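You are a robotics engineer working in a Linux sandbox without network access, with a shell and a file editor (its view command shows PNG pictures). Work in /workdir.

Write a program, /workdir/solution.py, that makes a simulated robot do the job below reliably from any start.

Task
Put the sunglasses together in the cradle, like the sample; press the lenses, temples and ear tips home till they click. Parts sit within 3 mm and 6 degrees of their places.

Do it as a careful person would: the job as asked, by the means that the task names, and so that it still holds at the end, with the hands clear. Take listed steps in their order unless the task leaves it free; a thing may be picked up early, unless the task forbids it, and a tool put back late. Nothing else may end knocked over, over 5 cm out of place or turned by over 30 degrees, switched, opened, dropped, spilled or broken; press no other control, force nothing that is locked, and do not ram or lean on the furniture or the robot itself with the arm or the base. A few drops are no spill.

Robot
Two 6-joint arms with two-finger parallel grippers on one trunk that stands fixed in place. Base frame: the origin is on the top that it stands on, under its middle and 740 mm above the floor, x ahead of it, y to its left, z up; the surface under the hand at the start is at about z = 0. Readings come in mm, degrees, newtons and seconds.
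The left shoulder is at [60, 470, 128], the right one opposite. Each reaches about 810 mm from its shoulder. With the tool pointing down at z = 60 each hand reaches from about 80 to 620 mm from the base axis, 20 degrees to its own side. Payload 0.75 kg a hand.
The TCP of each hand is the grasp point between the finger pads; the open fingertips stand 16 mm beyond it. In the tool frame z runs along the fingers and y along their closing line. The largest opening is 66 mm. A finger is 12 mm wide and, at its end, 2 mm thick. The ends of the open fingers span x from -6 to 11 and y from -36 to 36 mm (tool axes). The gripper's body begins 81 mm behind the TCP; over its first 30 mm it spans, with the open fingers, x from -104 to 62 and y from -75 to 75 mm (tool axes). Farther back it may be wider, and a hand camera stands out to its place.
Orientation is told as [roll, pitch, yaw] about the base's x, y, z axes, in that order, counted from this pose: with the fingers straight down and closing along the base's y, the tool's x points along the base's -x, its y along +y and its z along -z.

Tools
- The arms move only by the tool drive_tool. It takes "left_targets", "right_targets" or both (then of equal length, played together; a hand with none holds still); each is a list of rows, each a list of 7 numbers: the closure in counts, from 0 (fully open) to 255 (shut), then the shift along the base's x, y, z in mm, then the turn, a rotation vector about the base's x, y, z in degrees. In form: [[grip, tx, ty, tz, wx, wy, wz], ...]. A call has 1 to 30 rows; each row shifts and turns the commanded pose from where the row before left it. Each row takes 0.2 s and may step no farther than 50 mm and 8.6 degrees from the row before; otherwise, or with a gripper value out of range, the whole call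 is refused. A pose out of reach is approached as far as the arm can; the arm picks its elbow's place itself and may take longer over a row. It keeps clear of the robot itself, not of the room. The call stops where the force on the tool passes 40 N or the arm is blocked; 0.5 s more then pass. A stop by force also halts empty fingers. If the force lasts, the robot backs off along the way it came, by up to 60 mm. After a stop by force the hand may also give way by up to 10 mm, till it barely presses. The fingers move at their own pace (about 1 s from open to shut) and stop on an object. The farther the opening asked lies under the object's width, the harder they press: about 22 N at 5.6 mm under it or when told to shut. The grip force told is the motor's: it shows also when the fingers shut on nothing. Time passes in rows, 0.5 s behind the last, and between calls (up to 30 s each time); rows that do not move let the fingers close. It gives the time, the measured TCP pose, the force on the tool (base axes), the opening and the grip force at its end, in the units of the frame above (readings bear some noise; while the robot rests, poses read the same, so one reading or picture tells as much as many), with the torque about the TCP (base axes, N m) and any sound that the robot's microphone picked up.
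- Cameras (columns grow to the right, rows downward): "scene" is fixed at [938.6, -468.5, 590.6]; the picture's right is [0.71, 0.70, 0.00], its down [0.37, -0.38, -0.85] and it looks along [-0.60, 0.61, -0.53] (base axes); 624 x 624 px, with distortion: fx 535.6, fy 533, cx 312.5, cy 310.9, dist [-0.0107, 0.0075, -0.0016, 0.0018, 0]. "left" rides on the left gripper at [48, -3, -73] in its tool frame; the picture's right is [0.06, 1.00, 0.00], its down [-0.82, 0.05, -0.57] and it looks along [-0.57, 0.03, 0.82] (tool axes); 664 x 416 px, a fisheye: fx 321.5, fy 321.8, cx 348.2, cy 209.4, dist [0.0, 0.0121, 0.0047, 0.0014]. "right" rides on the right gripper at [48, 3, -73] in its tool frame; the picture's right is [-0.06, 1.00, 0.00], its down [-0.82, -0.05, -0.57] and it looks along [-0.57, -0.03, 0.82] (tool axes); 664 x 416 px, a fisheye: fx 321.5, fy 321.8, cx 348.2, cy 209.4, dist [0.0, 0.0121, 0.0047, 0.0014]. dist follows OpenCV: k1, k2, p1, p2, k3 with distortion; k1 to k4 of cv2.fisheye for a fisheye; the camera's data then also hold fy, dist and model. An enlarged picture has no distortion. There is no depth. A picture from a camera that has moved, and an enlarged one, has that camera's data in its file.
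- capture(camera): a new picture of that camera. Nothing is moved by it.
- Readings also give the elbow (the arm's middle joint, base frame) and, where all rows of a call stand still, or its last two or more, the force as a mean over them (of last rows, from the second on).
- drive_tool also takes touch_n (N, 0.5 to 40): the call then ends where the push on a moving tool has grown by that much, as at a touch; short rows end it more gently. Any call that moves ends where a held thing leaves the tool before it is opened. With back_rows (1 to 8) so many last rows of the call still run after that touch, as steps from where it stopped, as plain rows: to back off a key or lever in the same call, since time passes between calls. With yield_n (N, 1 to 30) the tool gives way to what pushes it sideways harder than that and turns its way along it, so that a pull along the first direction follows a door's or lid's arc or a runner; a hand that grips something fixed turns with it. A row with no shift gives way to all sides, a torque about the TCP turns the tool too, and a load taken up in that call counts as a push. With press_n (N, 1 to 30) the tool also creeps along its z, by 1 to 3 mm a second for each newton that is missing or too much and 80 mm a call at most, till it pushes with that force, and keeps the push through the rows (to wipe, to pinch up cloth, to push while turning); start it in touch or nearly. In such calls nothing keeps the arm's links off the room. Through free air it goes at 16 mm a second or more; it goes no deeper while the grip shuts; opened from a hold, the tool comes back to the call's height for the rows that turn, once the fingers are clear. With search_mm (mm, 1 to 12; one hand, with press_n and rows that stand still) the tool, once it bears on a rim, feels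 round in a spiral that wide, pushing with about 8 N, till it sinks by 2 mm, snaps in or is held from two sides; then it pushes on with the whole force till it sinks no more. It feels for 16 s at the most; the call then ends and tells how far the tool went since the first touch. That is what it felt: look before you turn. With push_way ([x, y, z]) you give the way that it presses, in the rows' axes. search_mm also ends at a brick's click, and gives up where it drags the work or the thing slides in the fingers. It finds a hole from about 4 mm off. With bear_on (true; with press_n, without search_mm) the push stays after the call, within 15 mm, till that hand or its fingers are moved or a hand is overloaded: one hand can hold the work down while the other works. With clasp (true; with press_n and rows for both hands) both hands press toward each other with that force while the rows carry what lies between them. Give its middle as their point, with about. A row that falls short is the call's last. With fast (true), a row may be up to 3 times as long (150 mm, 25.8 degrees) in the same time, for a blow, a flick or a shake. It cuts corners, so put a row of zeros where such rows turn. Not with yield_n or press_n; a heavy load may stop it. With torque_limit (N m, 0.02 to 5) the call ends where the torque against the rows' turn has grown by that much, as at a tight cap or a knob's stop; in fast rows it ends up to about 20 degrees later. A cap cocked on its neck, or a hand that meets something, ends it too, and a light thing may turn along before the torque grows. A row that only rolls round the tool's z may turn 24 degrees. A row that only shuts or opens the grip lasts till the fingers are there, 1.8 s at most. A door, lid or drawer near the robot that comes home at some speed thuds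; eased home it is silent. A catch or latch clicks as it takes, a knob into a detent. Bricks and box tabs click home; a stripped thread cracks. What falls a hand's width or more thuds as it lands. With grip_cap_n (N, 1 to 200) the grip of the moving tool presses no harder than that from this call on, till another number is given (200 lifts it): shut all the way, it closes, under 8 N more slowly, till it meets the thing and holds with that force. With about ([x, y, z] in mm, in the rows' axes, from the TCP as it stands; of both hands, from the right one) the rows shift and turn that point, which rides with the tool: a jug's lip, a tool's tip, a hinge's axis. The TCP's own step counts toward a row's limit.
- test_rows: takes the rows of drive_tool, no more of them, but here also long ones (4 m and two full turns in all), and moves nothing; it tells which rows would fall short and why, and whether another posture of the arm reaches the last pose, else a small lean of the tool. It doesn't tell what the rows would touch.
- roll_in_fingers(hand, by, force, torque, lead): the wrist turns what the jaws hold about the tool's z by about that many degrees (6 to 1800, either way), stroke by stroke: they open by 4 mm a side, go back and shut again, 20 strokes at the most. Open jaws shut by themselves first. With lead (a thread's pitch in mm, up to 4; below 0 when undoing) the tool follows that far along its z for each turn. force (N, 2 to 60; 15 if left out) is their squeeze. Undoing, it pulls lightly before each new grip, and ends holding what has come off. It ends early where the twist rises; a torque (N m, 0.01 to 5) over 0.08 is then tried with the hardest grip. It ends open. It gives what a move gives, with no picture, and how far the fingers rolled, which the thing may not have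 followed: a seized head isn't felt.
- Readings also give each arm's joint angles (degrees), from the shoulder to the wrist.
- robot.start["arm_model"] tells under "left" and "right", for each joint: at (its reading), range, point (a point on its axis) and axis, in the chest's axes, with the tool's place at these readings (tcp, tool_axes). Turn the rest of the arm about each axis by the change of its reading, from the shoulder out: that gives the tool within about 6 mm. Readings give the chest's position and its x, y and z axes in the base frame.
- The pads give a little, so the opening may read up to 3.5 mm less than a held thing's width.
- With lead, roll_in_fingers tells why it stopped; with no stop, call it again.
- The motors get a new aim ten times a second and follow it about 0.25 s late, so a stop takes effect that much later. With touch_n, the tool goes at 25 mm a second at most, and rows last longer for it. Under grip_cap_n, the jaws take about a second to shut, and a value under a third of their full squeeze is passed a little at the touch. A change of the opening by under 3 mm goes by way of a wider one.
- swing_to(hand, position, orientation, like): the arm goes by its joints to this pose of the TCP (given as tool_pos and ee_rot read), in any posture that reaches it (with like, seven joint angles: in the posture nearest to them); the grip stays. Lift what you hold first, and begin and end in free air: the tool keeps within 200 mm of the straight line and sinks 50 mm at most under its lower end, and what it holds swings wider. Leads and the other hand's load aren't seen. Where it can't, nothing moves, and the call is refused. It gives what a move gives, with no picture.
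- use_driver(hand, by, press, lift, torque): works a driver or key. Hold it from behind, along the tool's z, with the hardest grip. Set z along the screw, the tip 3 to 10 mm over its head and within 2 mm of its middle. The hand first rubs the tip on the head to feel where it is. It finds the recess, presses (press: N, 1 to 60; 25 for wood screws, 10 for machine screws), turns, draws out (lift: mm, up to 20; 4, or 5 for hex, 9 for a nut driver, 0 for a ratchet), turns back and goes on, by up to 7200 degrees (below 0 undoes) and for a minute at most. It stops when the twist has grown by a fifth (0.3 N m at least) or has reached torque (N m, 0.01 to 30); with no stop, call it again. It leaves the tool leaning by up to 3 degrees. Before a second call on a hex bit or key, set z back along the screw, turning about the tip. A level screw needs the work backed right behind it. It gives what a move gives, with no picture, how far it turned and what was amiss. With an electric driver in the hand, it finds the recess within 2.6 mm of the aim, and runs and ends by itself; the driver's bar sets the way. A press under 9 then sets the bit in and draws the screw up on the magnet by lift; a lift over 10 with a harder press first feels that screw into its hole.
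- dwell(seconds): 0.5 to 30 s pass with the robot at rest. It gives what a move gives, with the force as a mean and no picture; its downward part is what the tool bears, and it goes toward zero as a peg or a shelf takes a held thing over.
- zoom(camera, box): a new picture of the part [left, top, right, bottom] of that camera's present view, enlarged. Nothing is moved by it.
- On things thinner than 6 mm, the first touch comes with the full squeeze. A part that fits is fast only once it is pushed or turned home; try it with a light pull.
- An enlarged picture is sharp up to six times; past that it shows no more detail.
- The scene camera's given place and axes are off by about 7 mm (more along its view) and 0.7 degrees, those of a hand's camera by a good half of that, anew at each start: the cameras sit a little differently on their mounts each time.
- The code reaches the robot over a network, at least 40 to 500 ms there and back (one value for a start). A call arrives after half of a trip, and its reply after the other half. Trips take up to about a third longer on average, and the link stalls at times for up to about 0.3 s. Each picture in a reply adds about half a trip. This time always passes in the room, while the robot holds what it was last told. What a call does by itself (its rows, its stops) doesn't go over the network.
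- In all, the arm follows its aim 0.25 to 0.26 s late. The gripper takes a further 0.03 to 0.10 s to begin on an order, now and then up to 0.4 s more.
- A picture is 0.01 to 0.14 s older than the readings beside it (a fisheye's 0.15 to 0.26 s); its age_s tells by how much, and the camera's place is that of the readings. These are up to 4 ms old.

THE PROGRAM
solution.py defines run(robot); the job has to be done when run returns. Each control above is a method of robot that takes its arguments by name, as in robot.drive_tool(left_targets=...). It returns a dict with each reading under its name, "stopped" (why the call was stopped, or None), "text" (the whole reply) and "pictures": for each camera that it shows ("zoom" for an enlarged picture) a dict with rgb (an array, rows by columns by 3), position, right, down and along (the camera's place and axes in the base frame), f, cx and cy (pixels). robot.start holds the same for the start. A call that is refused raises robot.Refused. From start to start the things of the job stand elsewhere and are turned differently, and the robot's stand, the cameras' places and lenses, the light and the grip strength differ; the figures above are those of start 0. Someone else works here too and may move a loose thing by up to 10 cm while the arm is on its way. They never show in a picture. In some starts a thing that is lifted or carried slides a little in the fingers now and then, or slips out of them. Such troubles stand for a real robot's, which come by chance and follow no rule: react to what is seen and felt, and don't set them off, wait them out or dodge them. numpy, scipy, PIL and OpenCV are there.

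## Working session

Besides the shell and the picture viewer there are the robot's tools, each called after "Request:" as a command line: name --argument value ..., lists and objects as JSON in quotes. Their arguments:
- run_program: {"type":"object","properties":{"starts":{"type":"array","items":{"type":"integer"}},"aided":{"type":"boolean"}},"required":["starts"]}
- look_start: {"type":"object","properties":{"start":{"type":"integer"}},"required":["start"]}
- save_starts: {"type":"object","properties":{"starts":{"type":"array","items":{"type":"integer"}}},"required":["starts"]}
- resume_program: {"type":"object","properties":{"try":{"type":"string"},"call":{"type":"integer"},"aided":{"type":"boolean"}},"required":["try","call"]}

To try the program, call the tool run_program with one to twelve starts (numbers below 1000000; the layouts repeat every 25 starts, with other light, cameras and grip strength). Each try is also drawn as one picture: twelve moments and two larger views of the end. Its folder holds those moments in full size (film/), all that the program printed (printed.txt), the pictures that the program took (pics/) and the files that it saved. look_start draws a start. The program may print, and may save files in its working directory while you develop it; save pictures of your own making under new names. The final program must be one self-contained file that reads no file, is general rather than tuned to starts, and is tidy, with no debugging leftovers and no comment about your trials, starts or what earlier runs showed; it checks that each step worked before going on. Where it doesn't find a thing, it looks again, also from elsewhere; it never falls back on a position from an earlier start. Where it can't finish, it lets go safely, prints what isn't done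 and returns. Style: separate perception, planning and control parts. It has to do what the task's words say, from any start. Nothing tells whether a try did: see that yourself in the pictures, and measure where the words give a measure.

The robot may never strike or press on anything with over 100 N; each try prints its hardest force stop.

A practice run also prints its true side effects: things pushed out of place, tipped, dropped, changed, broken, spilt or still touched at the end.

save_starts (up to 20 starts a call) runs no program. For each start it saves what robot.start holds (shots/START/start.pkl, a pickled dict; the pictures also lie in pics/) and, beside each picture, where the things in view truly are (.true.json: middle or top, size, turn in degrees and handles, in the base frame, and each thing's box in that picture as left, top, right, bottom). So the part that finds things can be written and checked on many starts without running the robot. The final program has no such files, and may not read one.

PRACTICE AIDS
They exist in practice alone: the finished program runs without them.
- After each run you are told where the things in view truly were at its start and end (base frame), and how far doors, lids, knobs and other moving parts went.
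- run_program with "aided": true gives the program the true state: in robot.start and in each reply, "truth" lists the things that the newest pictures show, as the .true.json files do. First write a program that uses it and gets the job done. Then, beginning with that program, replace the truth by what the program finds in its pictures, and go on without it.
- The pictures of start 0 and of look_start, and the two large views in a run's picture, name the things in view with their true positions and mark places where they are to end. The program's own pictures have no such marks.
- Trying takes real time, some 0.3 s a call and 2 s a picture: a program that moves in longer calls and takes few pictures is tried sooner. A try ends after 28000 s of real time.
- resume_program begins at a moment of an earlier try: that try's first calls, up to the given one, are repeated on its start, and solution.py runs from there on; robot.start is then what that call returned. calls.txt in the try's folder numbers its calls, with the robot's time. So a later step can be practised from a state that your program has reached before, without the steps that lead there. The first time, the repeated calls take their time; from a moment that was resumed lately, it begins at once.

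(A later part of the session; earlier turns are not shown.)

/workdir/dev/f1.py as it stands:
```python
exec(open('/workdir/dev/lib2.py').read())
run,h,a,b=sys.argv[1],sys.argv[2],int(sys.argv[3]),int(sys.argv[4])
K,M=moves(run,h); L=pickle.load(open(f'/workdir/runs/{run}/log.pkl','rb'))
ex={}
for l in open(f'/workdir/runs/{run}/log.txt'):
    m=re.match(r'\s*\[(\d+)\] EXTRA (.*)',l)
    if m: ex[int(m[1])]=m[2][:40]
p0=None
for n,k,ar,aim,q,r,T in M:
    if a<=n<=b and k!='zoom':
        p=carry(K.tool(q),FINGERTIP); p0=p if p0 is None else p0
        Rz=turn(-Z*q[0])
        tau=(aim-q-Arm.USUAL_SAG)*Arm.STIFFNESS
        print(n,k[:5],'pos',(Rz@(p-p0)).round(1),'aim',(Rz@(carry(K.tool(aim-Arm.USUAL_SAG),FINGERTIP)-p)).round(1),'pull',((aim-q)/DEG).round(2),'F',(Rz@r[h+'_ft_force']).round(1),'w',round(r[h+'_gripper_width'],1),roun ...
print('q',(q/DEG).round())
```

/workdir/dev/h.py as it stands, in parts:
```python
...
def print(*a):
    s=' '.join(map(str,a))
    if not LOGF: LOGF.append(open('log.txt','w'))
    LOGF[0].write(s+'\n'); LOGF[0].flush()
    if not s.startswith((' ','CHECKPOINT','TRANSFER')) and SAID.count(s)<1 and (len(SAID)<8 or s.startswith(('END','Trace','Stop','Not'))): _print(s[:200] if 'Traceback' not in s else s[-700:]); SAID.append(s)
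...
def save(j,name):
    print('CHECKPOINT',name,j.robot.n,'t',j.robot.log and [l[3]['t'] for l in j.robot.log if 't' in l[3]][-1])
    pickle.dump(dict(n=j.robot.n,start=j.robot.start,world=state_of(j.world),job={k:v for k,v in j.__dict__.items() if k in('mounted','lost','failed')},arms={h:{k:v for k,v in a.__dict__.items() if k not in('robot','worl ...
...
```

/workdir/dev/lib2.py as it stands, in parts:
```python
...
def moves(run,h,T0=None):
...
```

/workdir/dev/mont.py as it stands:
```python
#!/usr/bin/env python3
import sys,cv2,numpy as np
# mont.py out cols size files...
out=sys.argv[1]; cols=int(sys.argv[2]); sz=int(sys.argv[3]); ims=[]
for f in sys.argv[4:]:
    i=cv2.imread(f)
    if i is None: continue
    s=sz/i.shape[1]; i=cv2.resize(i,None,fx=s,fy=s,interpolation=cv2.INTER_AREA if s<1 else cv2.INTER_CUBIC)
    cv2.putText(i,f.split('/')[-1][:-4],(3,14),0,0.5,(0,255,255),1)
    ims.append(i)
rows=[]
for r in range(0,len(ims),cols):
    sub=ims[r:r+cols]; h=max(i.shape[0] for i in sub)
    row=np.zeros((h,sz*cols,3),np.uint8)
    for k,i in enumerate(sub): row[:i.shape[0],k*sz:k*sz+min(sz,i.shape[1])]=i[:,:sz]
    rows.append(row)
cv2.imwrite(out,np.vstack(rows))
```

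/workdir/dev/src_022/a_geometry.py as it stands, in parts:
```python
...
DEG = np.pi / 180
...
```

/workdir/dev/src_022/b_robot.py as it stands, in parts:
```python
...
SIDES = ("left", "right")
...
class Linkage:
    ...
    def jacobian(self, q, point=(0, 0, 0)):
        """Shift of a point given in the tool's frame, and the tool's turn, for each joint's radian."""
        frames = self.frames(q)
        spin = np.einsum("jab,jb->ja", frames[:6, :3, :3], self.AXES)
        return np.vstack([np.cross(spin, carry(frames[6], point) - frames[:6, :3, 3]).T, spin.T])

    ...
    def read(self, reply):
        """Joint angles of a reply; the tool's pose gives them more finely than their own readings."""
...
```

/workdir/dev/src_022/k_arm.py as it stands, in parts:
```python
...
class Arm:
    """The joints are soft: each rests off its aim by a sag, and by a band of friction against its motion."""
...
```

```bash
cd /workdir; grep -h "load.*\(temple\|tip\)" runs/023_*/log.txt | cut -c1-170;  grep -v "CHECKP" runs/023_start111/log.txt | awk '/TRANSFER left ear/{f=1} f' | head -60 | cut -c1-130 | awk '/settle/{n++; if(n>14) next} 1'
```

```text
  [211] r load right temple True 0.83 | 0.77 0.11 | 0.82 0.09 5 [ 0.05 -0.1  -0.03] [0.5 0.8 0.7] 4.5 sd 0.5
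  [245] r load left temple True 0.85 | 0.93 0.94 | 0.91 0.94 5 [ 0.16 -0.01 -0.25] [-0.1 -0.4 -0.3] 5.4 sd 0.5
  [281] r load right ear tip True 0.60/0.97 | 0.94 1.00 | 0.93 1.00 6 [ 0.06 -0.01 -0.02] [0.1 0.2 0.1] 9.3 sd 0.4
  [312] r load left ear tip True 0.71/0.98 | 1.00 1.00 | 1.00 1.00 6 [ 0.35  0.07 -0.38] [-0.  -0.4 -0.1] 9.0 sd 0.5
  [218] l load right temple True 0.87 | 0.83 0.94 | 0.83 0.94 5 [0.28 0.03 1.42] [-0.3  0.8  0.4] 5.5 sd 0.4
  [256] l load left temple True 0.88 | 0.87 0.98 | 0.87 0.98 5 [ 0.43  0.01 -0.23] [0.1 0.3 0.1] 9.1 sd 0.4
  [296] l load right ear tip True 0.74/0.94 | 1.00 1.00 | 1.00 0.94 6 [ 0.35 -0.05 -0.13] [ 0.1 -0.1 -0.5] 9.0 sd 0.4
  [330] l load left ear tip True 0.83/0.99 | 0.99 1.00 | 0.97 1.00 6 [ 0.33  0.02 -0.39] [-0.1 -0.1 -0.1] 9.1 sd 0.4
  [357] l load left ear tip True 0.72/0.22 | 1.00 1.00 | 0.99 1.00 6 [ 0.04 -0.02 -0.13] [-0.1 -0.3  0.4] 9.1 sd 0.4
  [388] l load left ear tip True  | 0.99 1.00 | 0.99 1.00 4 [-0.21  0.04  0.23] [0.1 4.8 0.7] 9.0 sd 0.4
  [204] l load right temple True 0.89 | 0.95 0.73 | 0.95 0.73 5 [ 3.09 -0.07  1.79] [ 0.5  1.2 -0. ] 5.5 sd 0.9
  [266] l load left temple True 0.79 | 0.81 1.00 | 0.80 1.00 5 [1.33 0.08 2.02] [-0.4  0.1  0. ] 5.5 sd 0.8
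  [299] l load right ear tip True 0.67/0.95 | 0.99 1.00 | 1.00 1.00 6 [ 0.1  -0.    0.15] [-0.1  0.1 -0.2] 9.0 sd 0.3
  [332] l load left ear tip True 0.67/0.97 | 1.00 0.80 | 0.99 0.80 6 [0.04 0.   0.09] [-0.1  0.1 -0.1] 9.0 sd 0.3
  [198] l load right temple True 0.88 | 0.98 0.80 | 0.98 0.80 5 [ 0.36 -0.15  0.15] [1.  0.2 0.6] 5.3 sd 0.6
  [231] l load left temple True 0.85 | 0.90 0.89 | 0.90 0.88 5 [ 0.24  0.01 -0.04] [-0.  -0.1 -0.4] 5.5 sd 0.4
  [268] l load right ear tip True 0.80/0.93 | 0.98 1.00 | 0.98 1.00 6 [ 0.22 -0.01 -0.07] [0.1 0.6 0.1] 9.1 sd 0.4
  [307] l load left ear tip True 0.73/0.99 | 0.96 1.00 | 0.96 1.00 6 [ 0.2  -0.   -0.07] [-0.   0.1 -0.1] 9.1 sd 0.4
TRANSFER left ear tip left 10 45 3.27 left temple move
  [313] l sees left ear tip 1.00 n167 [-0.73 -0.87  0.5 ] [0.2 0.2 0.1] tr 1.26
  [317] l sees left ear tip 0.92 n217 [-0.17 -0.1  -0.11] [ 0.   0.1 -0.3] tr 0.19
     settle [-3.3  -6.45 -4.01]
     settle [ 1.53  0.83 -0.73]
     settle [ 1.16  1.06 -0.29]
     settle [-1.43 -1.35 -3.83]
     settle [-1.93 -1.29 -0.5 ]
     settle [ 0.35  0.83 -0.33]
   crept [-0.7 -0.9  0.4]
   width 9.1
  [325] l sees left ear tip 1.00 n105 [-0.09  0.31  0.14] [ 0.9 -0.4 -1.1] tr 0.63
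  [330] l load left ear tip True 0.83/0.99 | 0.99 1.00 | 0.97 1.00 6 [ 0.33  0.02 -0.39] [-0.1 -0.1 -0.1] 9.1 sd 0.4
  [332] l sees left temple 1.00 n109 [ 0.01 -0.01  0.16] [-0.1  0.   0.1] tr 0.15
  [335] l sees left temple 1.00 n129 [0.01 0.05 0.06] [-0.  0.  0.] tr 0.08
     settle [ 0.77 -2.63  2.56]
     settle [1.34 0.26 2.25]
     settle [1.66 0.83 2.26]
     settle [1.05 0.82 2.25]
     settle [-0.56 -0.41  2.85]
     settle [-0.41 -0.65  1.53]
     settle [-0.41 -0.74  1.43]
     settle [-0.51 -0.75  1.43]
  [345] EXTRA ['heard: pop'] None
left ear tip: the left hand does not get to its place
TRANSFER left ear tip left 10.1 45 4.11 left temple move
  [357] l load left ear tip True 0.72/0.22 | 1.00 1.00 | 0.99 1.00 6 [ 0.04 -0.02 -0.13] [-0.1 -0.3  0.4] 9.1 sd 0.4
  [359] l sees left temple 0.30! n115 [-0.41 -0.8  -0.02] [ 0.  -0.1  0.1] tr 1.02
  [359] l sees left temple 0.38! n117 [-0.44 -0.81  0.71] [-2.2 -4.8  2.7] tr 6.07
  [359] l sees left temple 0.58 n129 [-2.87 -0.92  0.52] [-2.8 -3.1  0.9] tr 5.97
  [359] l sees frame 0.00! n0 [0. 0. 0.] [0. 0. 0.] 
left ear tip: the left temple is not seen where it was
  [364] EXTRA ['heard: thud'] None
  [366] r sees left temple 0.02! n183 [-0. -0.  0.] [ 0.  0. -0.] tr 0.01
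  [366] r sees left temple 0.02! n184 [-0.01  0.    0.  ] [0.1 0.2 0.1] tr 0.38
  [366] r sees left temple 0.02! n185 [-0.25  0.05  0.  ] [0.1 0.5 0. ] tr 0.60
  [366] r sees frame 0.60 n164 [ 0.33 -0.95  0.81] [0.4 0.1 0.5] tr 1.86
  [366] r sees left temple 0.02! n183 [-0.1   0.03  0.01] [0. 0. 0.] tr 0.10
  [371] r confirm cradle True score 0.70 0.73 0.71 0.00 0.85 1.00 0.81 0.73 0.26 0.08 0.13 0.56 1.00 0.84 0.78 [457. -23.  14.] 14
  [374] r sees left temple 0.01! n185 [-0.34  0.16  0.05] [0. 0. 0.] tr 0.36
  [374] r sees left temple 0.01! n184 [-0.17  0.09  0.04] [-0.6 -2.   0.6] tr 3.79
  [374] r sees left temple 0.02! n185 [ 1.13 -2.33  0.25] [3.2 1.9 0.4] tr 7.37
  [374] r sees frame 0.83 n141 [-0.52  0.83  0.28] [ 0.2  0.1 -0.1] tr 0.75
  [374] r sees left temple 0.01! n186 [-0.25  0.11  0.04] [0. 0. 0.] tr 0.26
  [382] r confirm left temple True score 0.90 0.64 0.60 0.75 0.43 0.54 0.34 0.77 0.55 0.65 0.48 0.10 0.35 [407. 435.  12.] 80 91
TRANSFER left ear tip left 10.1 45 3.53 temple tray move
  [388] l load left ear tip True  | 0.99 1.00 | 0.99 1.00 4 [-0.21  0.04  0.23] [0.1 4.8 0.7] 9.0 sd 0.4
  [390] l sees temple tray 0.98 n46 [-0.56 -0.52 -0.47] [-0.6 -0.1  0.6] tr 1.27
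  [393] l sees temple tray 0.98 n47 [-0.04 -0.05 -0.07] [-0.2 -0.1  0. ] tr 0.27
   lower (0, 0) [-0.46 -0.47 12.67]
```

```bash
cd /workdir; python3 dev/f1.py 023_start111 left 322 356 | cut -c1-150; python3 dev/mont.py /tmp/m.jpg 4 440 runs/023_start111/ov_0330.jpg runs/023_start111/ov_0335.jpg runs/023_start111/ov_0357.jpg runs/023_start111/ov_0382.jpg
```

```text
322 drive pos [0. 0. 0.] aim [ 0.8 -4.2  6.5] pull [-0.29 -1.37 -0.77 -0.6   0.36 -0.3 ] F [8.7 0.  0.2] w 9.1 33 
323 drive pos [ 1.  -1.1 42.2] aim [ 4.1 -3.5 11.3] pull [-0.29 -1.46 -1.84 -0.41  0.56 -0.7 ] F [ 1.4 -0.2 -4. ] w 9.1 33 
324 dwell pos [ 1.1 -1.2 42.6] aim [ 3.9 -3.4 10.9] pull [-0.26 -1.43 -1.79 -0.45  0.55 -0.7 ] F [ 0.5 -0.3 -3.1] w 9.1 33 
326 drive pos [ 226.6 -106.4  134.7] aim [ 5.5 -3.9  7.2] pull [-0.36  0.84 -4.81  0.41  1.82 -0.84] F [-11.8  -0.3  -1.1] w 9.1 32 
327 dwell pos [ 227.1 -106.8  135.7] aim [ 5.2 -3.2  6.2] pull [-0.28  0.84 -4.68  0.31  1.85 -0.72] F [-12.    0.6  -2.1] w 9.1 33 
329 dwell pos [ 227.2 -106.9  135.9] aim [ 5.1 -3.   6. ] pull [-0.26  0.82 -4.61  0.3   1.82 -0.7 ] F [-9.8  0.8 -2.3] w 9.1 33 
331 dwell pos [ 227.4 -107.   136. ] aim [ 5.  -2.8  5.8] pull [-0.25  0.81 -4.59  0.32  1.86 -0.74] F [-9.6  0.5 -2.7] w 9.1 33 
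333 drive pos [ 227.7 -106.2  110.7] aim [ 1.4 -3.5 -6. ] pull [-0.21  0.11 -1.43 -0.26  0.4   0.28] F [1.5 0.  3.6] w 9.1 33 
334 dwell pos [ 228.1 -106.3  110.6] aim [ 1.  -3.3 -5.9] pull [-0.19  0.08 -1.44 -0.25  0.52  0.33] F [1.1 0.8 3.1] w 9.1 32 
336 drive pos [ 230.4 -107.6  111. ] aim [ 2.9 -3.6  0.5] pull [-0.25  0.28 -2.8  -0.05  1.08 -0.32] F [-14.    0.6  -2.2] w 9.1 33 
337 drive pos [ 230.5 -108.4  110.9] aim [ 2.4  4.1 -1. ] pull [ 0.44  0.06 -2.12 -0.33  0.74  0.32] F [-12.5  -0.3  -0.3] w 9.1 33 
338 drive pos [ 230.8 -108.2  110.9] aim [ 2.8  5.  -0.8] pull [ 0.51  0.13 -2.26 -0.3   0.75  0.32] F [-13.6  -1.1  -1.5] w 9.1 33 
339 drive pos [ 230.5 -107.1  110.2] aim [2.9 3.8 1.4] pull [ 0.37 -0.01 -2.34 -0.13  0.76  0.1 ] F [-14.1  -0.8  -2.6] w 9.1 33 
340 drive pos [ 230.3 -107.   111.5] aim [3.4 3.5 1.7] pull [ 0.32  0.11 -2.58 -0.06  0.77 -0.01] F [-13.6   0.1  -2.3] w 9.1 33 
341 drive pos [ 230.2 -107.   111.6] aim [2.9 3.5 1.4] pull [ 0.32 -0.1  -2.13 -0.09  0.53  0.05] F [-4.6 -0.1 -1.3] w 9.1 34 
342 drive pos [ 230.2 -106.9  111.6] aim [3.  3.5 0.9] pull [ 0.32 -0.07 -2.08 -0.11  0.47  0.07] F [-5.5  0.4 -0.2] w 9.1 33 
343 drive pos [ 230.2 -106.8  111.5] aim [3.  3.4 1. ] pull [ 0.32 -0.06 -2.14 -0.11  0.53  0.07] F [ 1.7 -0.7  1.7] w 9.1 33 
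344 drive pos [ 230.3 -106.7  111.3] aim [3.4 3.4 1.7] pull [ 0.32  0.23 -2.86 -0.06  1.01 -0.  ] F [ 6.1 -0.6  3.9] w 9.1 32 
345 drive pos [ 228.3 -105.5  105. ] aim [ 1.6 -4.6 12.3] pull [-0.38 -1.16 -1.92  0.09  0.68 -0.43] F [16.2  1.1  1.9] w 9.1 33 ['heard: pop'] None
346 drive pos [ 229.9 -107.3  107.5] aim [ 4.2 -3.6  5.4] pull [-0.26  0.09 -3.07 -0.04  0.86 -0.37] F [-10.2   0.6  -2.2] w 9.1 33 
347 drive pos [ 231.4 -107.5  111.9] aim [ 2.8 -2.8  0.8] pull [-0.18  0.04 -2.32 -0.09  0.65 -0.3 ] F [-14.   -0.3  -2.3] w 9.1 34 
348 drive pos [ 231.2 -108.2  111.7] aim [2.5 4.  1.8] pull [ 0.43 -0.13 -2.16 -0.31  0.72  0.27] F [-8.2 -0.1 -0.6] w 9.1 33 
349 drive pos [ 231.1 -108.2  111.7] aim [2.6 5.  1.6] pull [ 0.51 -0.14 -2.12 -0.31  0.68  0.24] F [-1.4 -1.3  0.5] w 9.1 33 
350 drive pos [ 230.8 -107.   111.8] aim [2.4 4.1 1.3] pull [ 0.41 -0.15 -2.06 -0.22  0.65  0.19] F [-1.7 -0.1  0.6] w 9.1 33 
351 drive pos [ 230.8 -106.8  111.6] aim [1.3 0.8 3.7] pull [ 0.14 -0.56 -1.75 -0.18  0.7  -0.06] F [5.1 0.3 1.5] w 9.1 33 
352 drive pos [ 230.5 -106.2  140.8] aim [2.7 0.9 0.3] pull [ 0.1   0.08 -2.28 -0.05  0.5  -0.61] F [-14.3   0.   -3. ] w 9.1 34 
353 drive pos [ 227.6 -105.   132.8] aim [ 1.6 -5.6 16.8] pull [-0.35 -1.33 -2.19 -0.38  0.64  0.31] F [16.5  0.4  2.1] w 9.1 33 
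354 dwell pos [ 227.3 -105.5  132.8] aim [ 2.1 -4.8 16.7] pull [-0.28 -1.19 -2.43 -0.37  0.72  0.29] F [17.   0.2  2.3] w 9.1 33 
356 dwell pos [ 227.2 -105.6  133. ] aim [ 2.2 -4.7 16.5] pull [-0.27 -1.16 -2.44 -0.37  0.7   0.29] F [15.2  0.2  1.1] w 9.1 33 
q [-10. -10.  90.   0. 110.  -0.]
```

View /tmp/m.jpg

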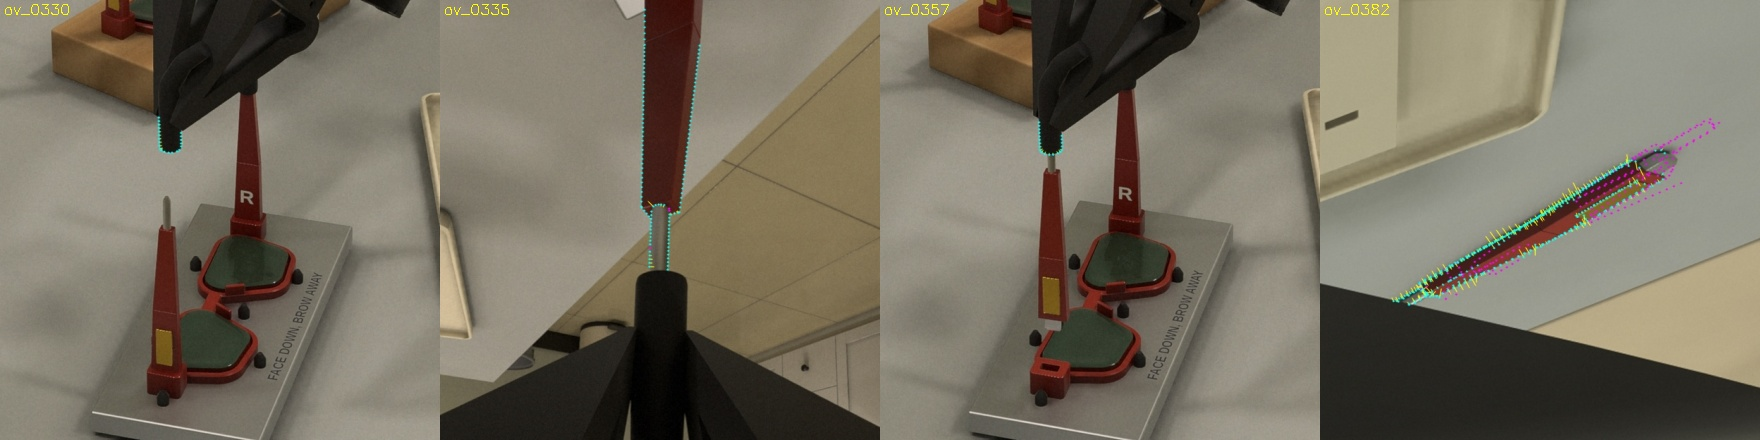

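```bash
cd /workdir; cat > dev/f3.py <<'E'
exec(open('/workdir/dev/lib2.py').read())
rows=[]
for d in sorted(glob.glob('/workdir/runs/02[23]_*')):
    for h in SIDES:
        K,M=moves(os.path.basename(d),h); bad=False
        for i,(n,k,a,aim,q,r,T) in enumerate(M):
            if aim is None or n>600 or np.abs(aim-q).max()>7*DEG: continue
            if k=='drive_tool' and h+'_targets' in a or k=='dwell' and M[i-1][1]=='drive_tool' and h+'_targets' in M[i-1][2]:
                tau=K.jacobian(q).T@np.r_[r[h+'_ft_force'],np.array(r[h+'_ft_torque'])*1000]
                rows.append(np.r_[q,aim-q,-tau/Arm.STIFFNESS,k=='dwell',n,d.endswith('023_start111') and h=='left'])
R=np.array(rows); np.save('/tmp/R.npy',R); D=R[:,:18]/DEG
for lo,hi in itertools.pairwise([20,30,34,38,42,46,50,56,64,75,90,110,150]):
    m=(D[:,2]>=lo)&(D[:,2]<hi); s=(D[:,6:12]-D[:,12:18])[m]
    if m.sum(): print(lo,m.sum(),'sag',np.median(s,0)[1:5],'sd',(np.percentile(s,84,0)-np.percentile(s,16,0))[1:5]/2,'tau 5/95',np.percentile(D[m,13:15],[5,95],0).T.ravel())
m=(R[:,20]==1)&(R[:,19]>325)&(R[:,19]<348)
print(np.c_[R[m,19],D[m][:,[1,2,4,7,8,13,14]]][::2])
E
python3 dev/f3.py
```

```text
20 18 sag [ 0.13 -1.66  0.27  3.84] sd [0.53 1.35 0.47 0.86] tau 5/95 [-0.38 -0.01 -0.64 -0.2 ]
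30 58 sag [-0.56 -1.05  0.19  2.02] sd [0.89 1.29 0.39 2.82] tau 5/95 [-0.44  0.37 -0.84  0.65]
34 63 sag [-0.37 -1.14  0.05  3.13] sd [1.27 0.95 0.4  4.61] tau 5/95 [-0.44  0.6  -0.88  1.02]
38 141 sag [-0.96 -0.87  0.02  1.34] sd [0.95 1.1  0.41 3.79] tau 5/95 [-0.49  0.33 -0.85  0.79]
42 239 sag [-1.08 -0.7  -0.    0.29] sd [0.94 0.6  0.45 3.77] tau 5/95 [-0.45  0.54 -0.82  0.94]
46 263 sag [-1.26 -0.7   0.05  0.15] sd [0.83 0.47 0.46 3.12] tau 5/95 [-0.52  0.61 -0.83  0.92]
50 484 sag [-1.21 -0.75 -0.13 -0.58] sd [0.85 0.5  0.54 3.17] tau 5/95 [-0.44  1.1  -0.9   1.15]
56 281 sag [-1.07 -0.41 -0.05  0.27] sd [0.98 0.43 0.45 2.68] tau 5/95 [-0.42  0.36 -0.76  0.73]
64 598 sag [-0.95 -0.49 -0.04  0.02] sd [0.67 0.42 0.49 2.12] tau 5/95 [-0.41  0.55 -0.71  0.68]
75 794 sag [-0.9  -0.44 -0.05 -0.44] sd [0.52 0.35 0.47 1.53] tau 5/95 [-0.31  0.41 -0.61  0.65]
90 828 sag [-0.71 -0.41  0.01 -0.21] sd [0.43 0.33 0.67 1.19] tau 5/95 [-0.3   0.94 -0.52  0.7 ]
110 1377 sag [-0.34 -0.46  0.04 -0.22] sd [0.45 0.38 0.68 0.71] tau 5/95 [-0.27  0.28 -0.42  0.5 ]
[[326.    45.8   40.29  52.78   0.84  -4.81  -0.08  -0.52]
 [333.    46.35  43.62  49.42   0.11  -1.43   0.51   0.42]
 [336.    47.69  40.85  51.26   0.28  -2.8   -0.25  -0.71]
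 [338.    48.02  40.25  51.63   0.13  -2.26  -0.16  -0.63]
 [340.    48.33  39.42  52.47   0.11  -2.58  -0.28  -0.71]
 [342.    48.32  39.42  52.48  -0.07  -2.08  -0.03  -0.24]
 [344.    48.28  39.59  52.27   0.23  -2.86   0.53   0.59]
 [346.    48.28  40.09  52.12   0.09  -3.07  -0.3   -0.6 ]]
```

```bash
cd /workdir && wc -l src/*.py && cat src/k_arm.py
```

```text
   115 src/a_geometry.py
   101 src/a_shape.py
    89 src/b_robot.py
   218 src/c_things.py
   247 src/d_edges.py
    47 src/d_search.py
    65 src/e_belief.py
   115 src/f_world.py
   186 src/g_eyes.py
   256 src/h_plan.py
   146 src/k_arm.py
   445 src/m_job.py
  2030 total
# ======================================================================================
# Control: one arm.
# ======================================================================================

class Trouble(Exception):
    """A step has not worked."""


class Arm:
    """The joints are soft: each rests off its aim by a sag, and by a band of friction against its motion."""

    BANDS = np.array([0.29, 0.62, 0.5, 0.06, 0.08, 0.26]) * DEG
    USUAL_SAG = np.array([0, -0.9, -0.5, 0, 0, 0]) * DEG
    STIFFNESS = np.array([43, 265, 227, 20, 37, 10.4]) * 1000

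    def __init__(self, robot, world, side):
        self.robot, self.world, self.side, self.linkage = robot, world, side, world.linkages[side]
        self.closure, self.sag, self.anchored = 0, self.USUAL_SAG, False
        self.aim = self.joints + self.sag

    @property
    def joints(self):
        return self.world.joints[self.side]

    @property
    def tool(self):
        return self.world.tool(self.side)

    def anchor(self):
        """Make the robot's commanded pose, which no reading tells, the known aim."""
        tool = self.linkage.tool(self.aim)
        angles = Rotation.from_matrix(tool[:3, :3] @ TOOL_DOWN).as_euler("xyz", degrees=True)
        with contextlib.suppress(self.robot.Refused):
            self.world.note(self.robot.swing_to(hand=self.side, position=tool[:3, 3].tolist(), orientation=angles.tolist()))
            self.anchored = True

    def drive(self, aims):
        """Run a row for each of these joint aims."""
        for first in range(0, len(aims), 30):
            tools = [self.linkage.tool(q) for q in [self.aim, *aims[first:first + 30]]]
            steps = [difference(after, before) / spread(1, 1) for before, after in itertools.pairwise(tools)]
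            try:
                reply = self.robot.drive_tool(**{self.side + "_targets": [[self.closure, *step.tolist()] for step in steps]})
            except self.robot.Refused as refusal:
                raise Trouble(f"the {self.side} arm refused: {refusal}") from refusal
            self.world.note(reply)
            self.aim = aims[first + len(steps) - 1]
            if reply["stopped"] or "out of reach" in reply["text"]:
                self.aim, self.anchored = self.joints + self.sag, False
                raise Trouble(f"the {self.side} arm stopped: {reply['stopped'] or 'out of reach'}")

    def follow(self, postures):
        """Pass through postures, a row for each, leading every joint by its friction."""
        leads = [(self.aim - self.joints - self.sag).clip(-self.BANDS, self.BANDS)]
        for step in np.diff([self.joints, *postures], axis=0):
            leads.append((leads[-1] + 4 * step).clip(-self.BANDS, self.BANDS))
        self.drive(postures + self.sag + leads[1:])
        self.adjust_sag((postures[-1] - self.joints).clip(-0.5 * DEG, 0.5 * DEG))

    def adjust_sag(self, change):
        """The sag is kept within bounds, so that an arm that has met something does not push ever harder."""
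        self.sag = (self.sag + change).clip(self.USUAL_SAG - 1.2 * DEG, self.USUAL_SAG + 1.2 * DEG)

    def travel(self, goal):
        """Go to a posture by a free route."""
        if not self.anchored:
            self.anchor()
        if sweep(goal, self.joints) < 25:
            return
        way = Room(self.world, self.side).route(self.joints, goal)
        if way is None:
            raise Trouble(f"the {self.side} arm has no free way")
        fine = np.vstack([np.linspace(first, last, int(sweep(first, last) / 8) + 2) for first, last in itertools.pairwise(way)])
        steps = np.array([difference(*pair) for pair in itertools.pairwise(map(self.linkage.tool, fine))]) / spread(38, 7)
        times = np.r_[0, np.cumsum(np.linalg.norm(steps.reshape(-1, 2, 3), axis=2).max(1))]
        marks = np.r_[np.arange(0.5, times[-1] - 0.3), max(times[-1] - 0.3, 0), times[-1]]
        self.sag = self.USUAL_SAG
        self.follow(np.array([np.interp(marks, times, joint) for joint in fine.T]).T)

    def park(self):
        heading = turn(Z * 10 * DEG * -np.sign(self.linkage.shoulder[1]))
        q = self.linkage.solve(pose(heading @ turn(Y * 10 * DEG) @ TOOL_DOWN, self.linkage.shoulder + heading @ (270, 0, 160)))
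        self.travel(q)

    def posture(self, tool, near=None):
        q = self.world.solve(self.side, tool, near)
        if q is None:
            raise Trouble(f"a place is out of the {self.side} arm's reach")
        return q

    def glide(self, goal, stride=10.0):
        """Take the tool straight to a pose, to within a few mm."""
        start, way = self.tool, difference(goal, self.tool)
        count = int(max(norm(way[:3]) / stride, norm(way[3:]) / (5 * DEG))) + 1
        tools = [pose(turn(step[3:]) @ start[:3, :3], start[:3, 3] + step[:3]) for step in np.linspace(0, way, count + 1)[1:]]
        self.follow(np.array([self.posture(tool, self.joints) for tool in tools]))

    def nudge(self, way, point, may_touch=False):
        """Move a point of the tool by a few mm. The command only shifts, which keeps the wrist steady."""
        before, chance = self.joints, np.random.default_rng(0)
        pull = self.aim - before - self.sag
        to_joints = np.linalg.inv(self.linkage.jacobian(self.aim))[:, :3]
        to_point = self.linkage.jacobian(before, point)[:3]
        best, noise = np.zeros(3), 0.7 * np.vstack([np.eye(3), -np.eye(3)])[:, None]
        for size in (5, 1.5, 0.5):
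            steps = best + chance.normal(0, size, (600, 3))
            pulls = pull + (steps + noise) @ to_joints.T
            misses = (pulls - pulls.clip(-0.9 * self.BANDS, 0.9 * self.BANDS)) @ to_point.T - way
            best = steps[((misses ** 2).mean(0) + 0.004 * steps ** 2).sum(1).argmin()]
        aim = self.linkage.solve(shifted(self.linkage.tool(self.aim), best), self.aim)
        if aim is None:
            raise Trouble(f"the {self.side} arm is stretched out")
        self.drive([aim])
        if not may_touch:
            pull, moved_by = self.aim - self.joints - self.sag, self.joints - before
            expected = np.where(abs(moved_by) > 0.1 * DEG, np.sign(moved_by) * self.BANDS, pull.clip(-self.BANDS, self.BANDS))
            self.adjust_sag(pull - (0.4 * pull + 0.6 * expected).clip(-self.BANDS, self.BANDS))

    def settle(self, spot, point, tolerance):
        """Bring a point of the tool to a spot, in free air."""
        for leeway in np.linspace(1, 1.6, 15):
            miss = spot - carry(self.tool, point)
            print('     settle', miss.round(2))  # DEV
            if norm(miss / tolerance) < leeway:
                return
            self.nudge(miss, point)
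        raise Trouble(f"the {self.side} hand does not get to its place")

    def push(self, spot, point, force):
        """Push a point of the tool down toward a spot, so that it bears on it with a force."""
        q = self.posture(shifted(self.tool, spot - carry(self.tool, point)), self.joints)
        give = -force * self.linkage.jacobian(q, point)[2] / self.STIFFNESS
        aim = q + self.sag + give + self.BANDS * np.tanh(3 * give / self.BANDS)
        self.drive([(self.aim + aim) / 2, aim])

    def relax(self):
        self.drive(np.linspace(self.aim, self.joints + self.sag, 3)[1:])

    def open_to(self, opening, relaxing=False):
        before, self.closure = self.closure, int(np.clip(round(255 * (1 - opening / FULL_OPENING)), 0, 255))
        if relaxing:
            self.relax()
        elif self.closure != before:
            self.drive([self.aim])
```

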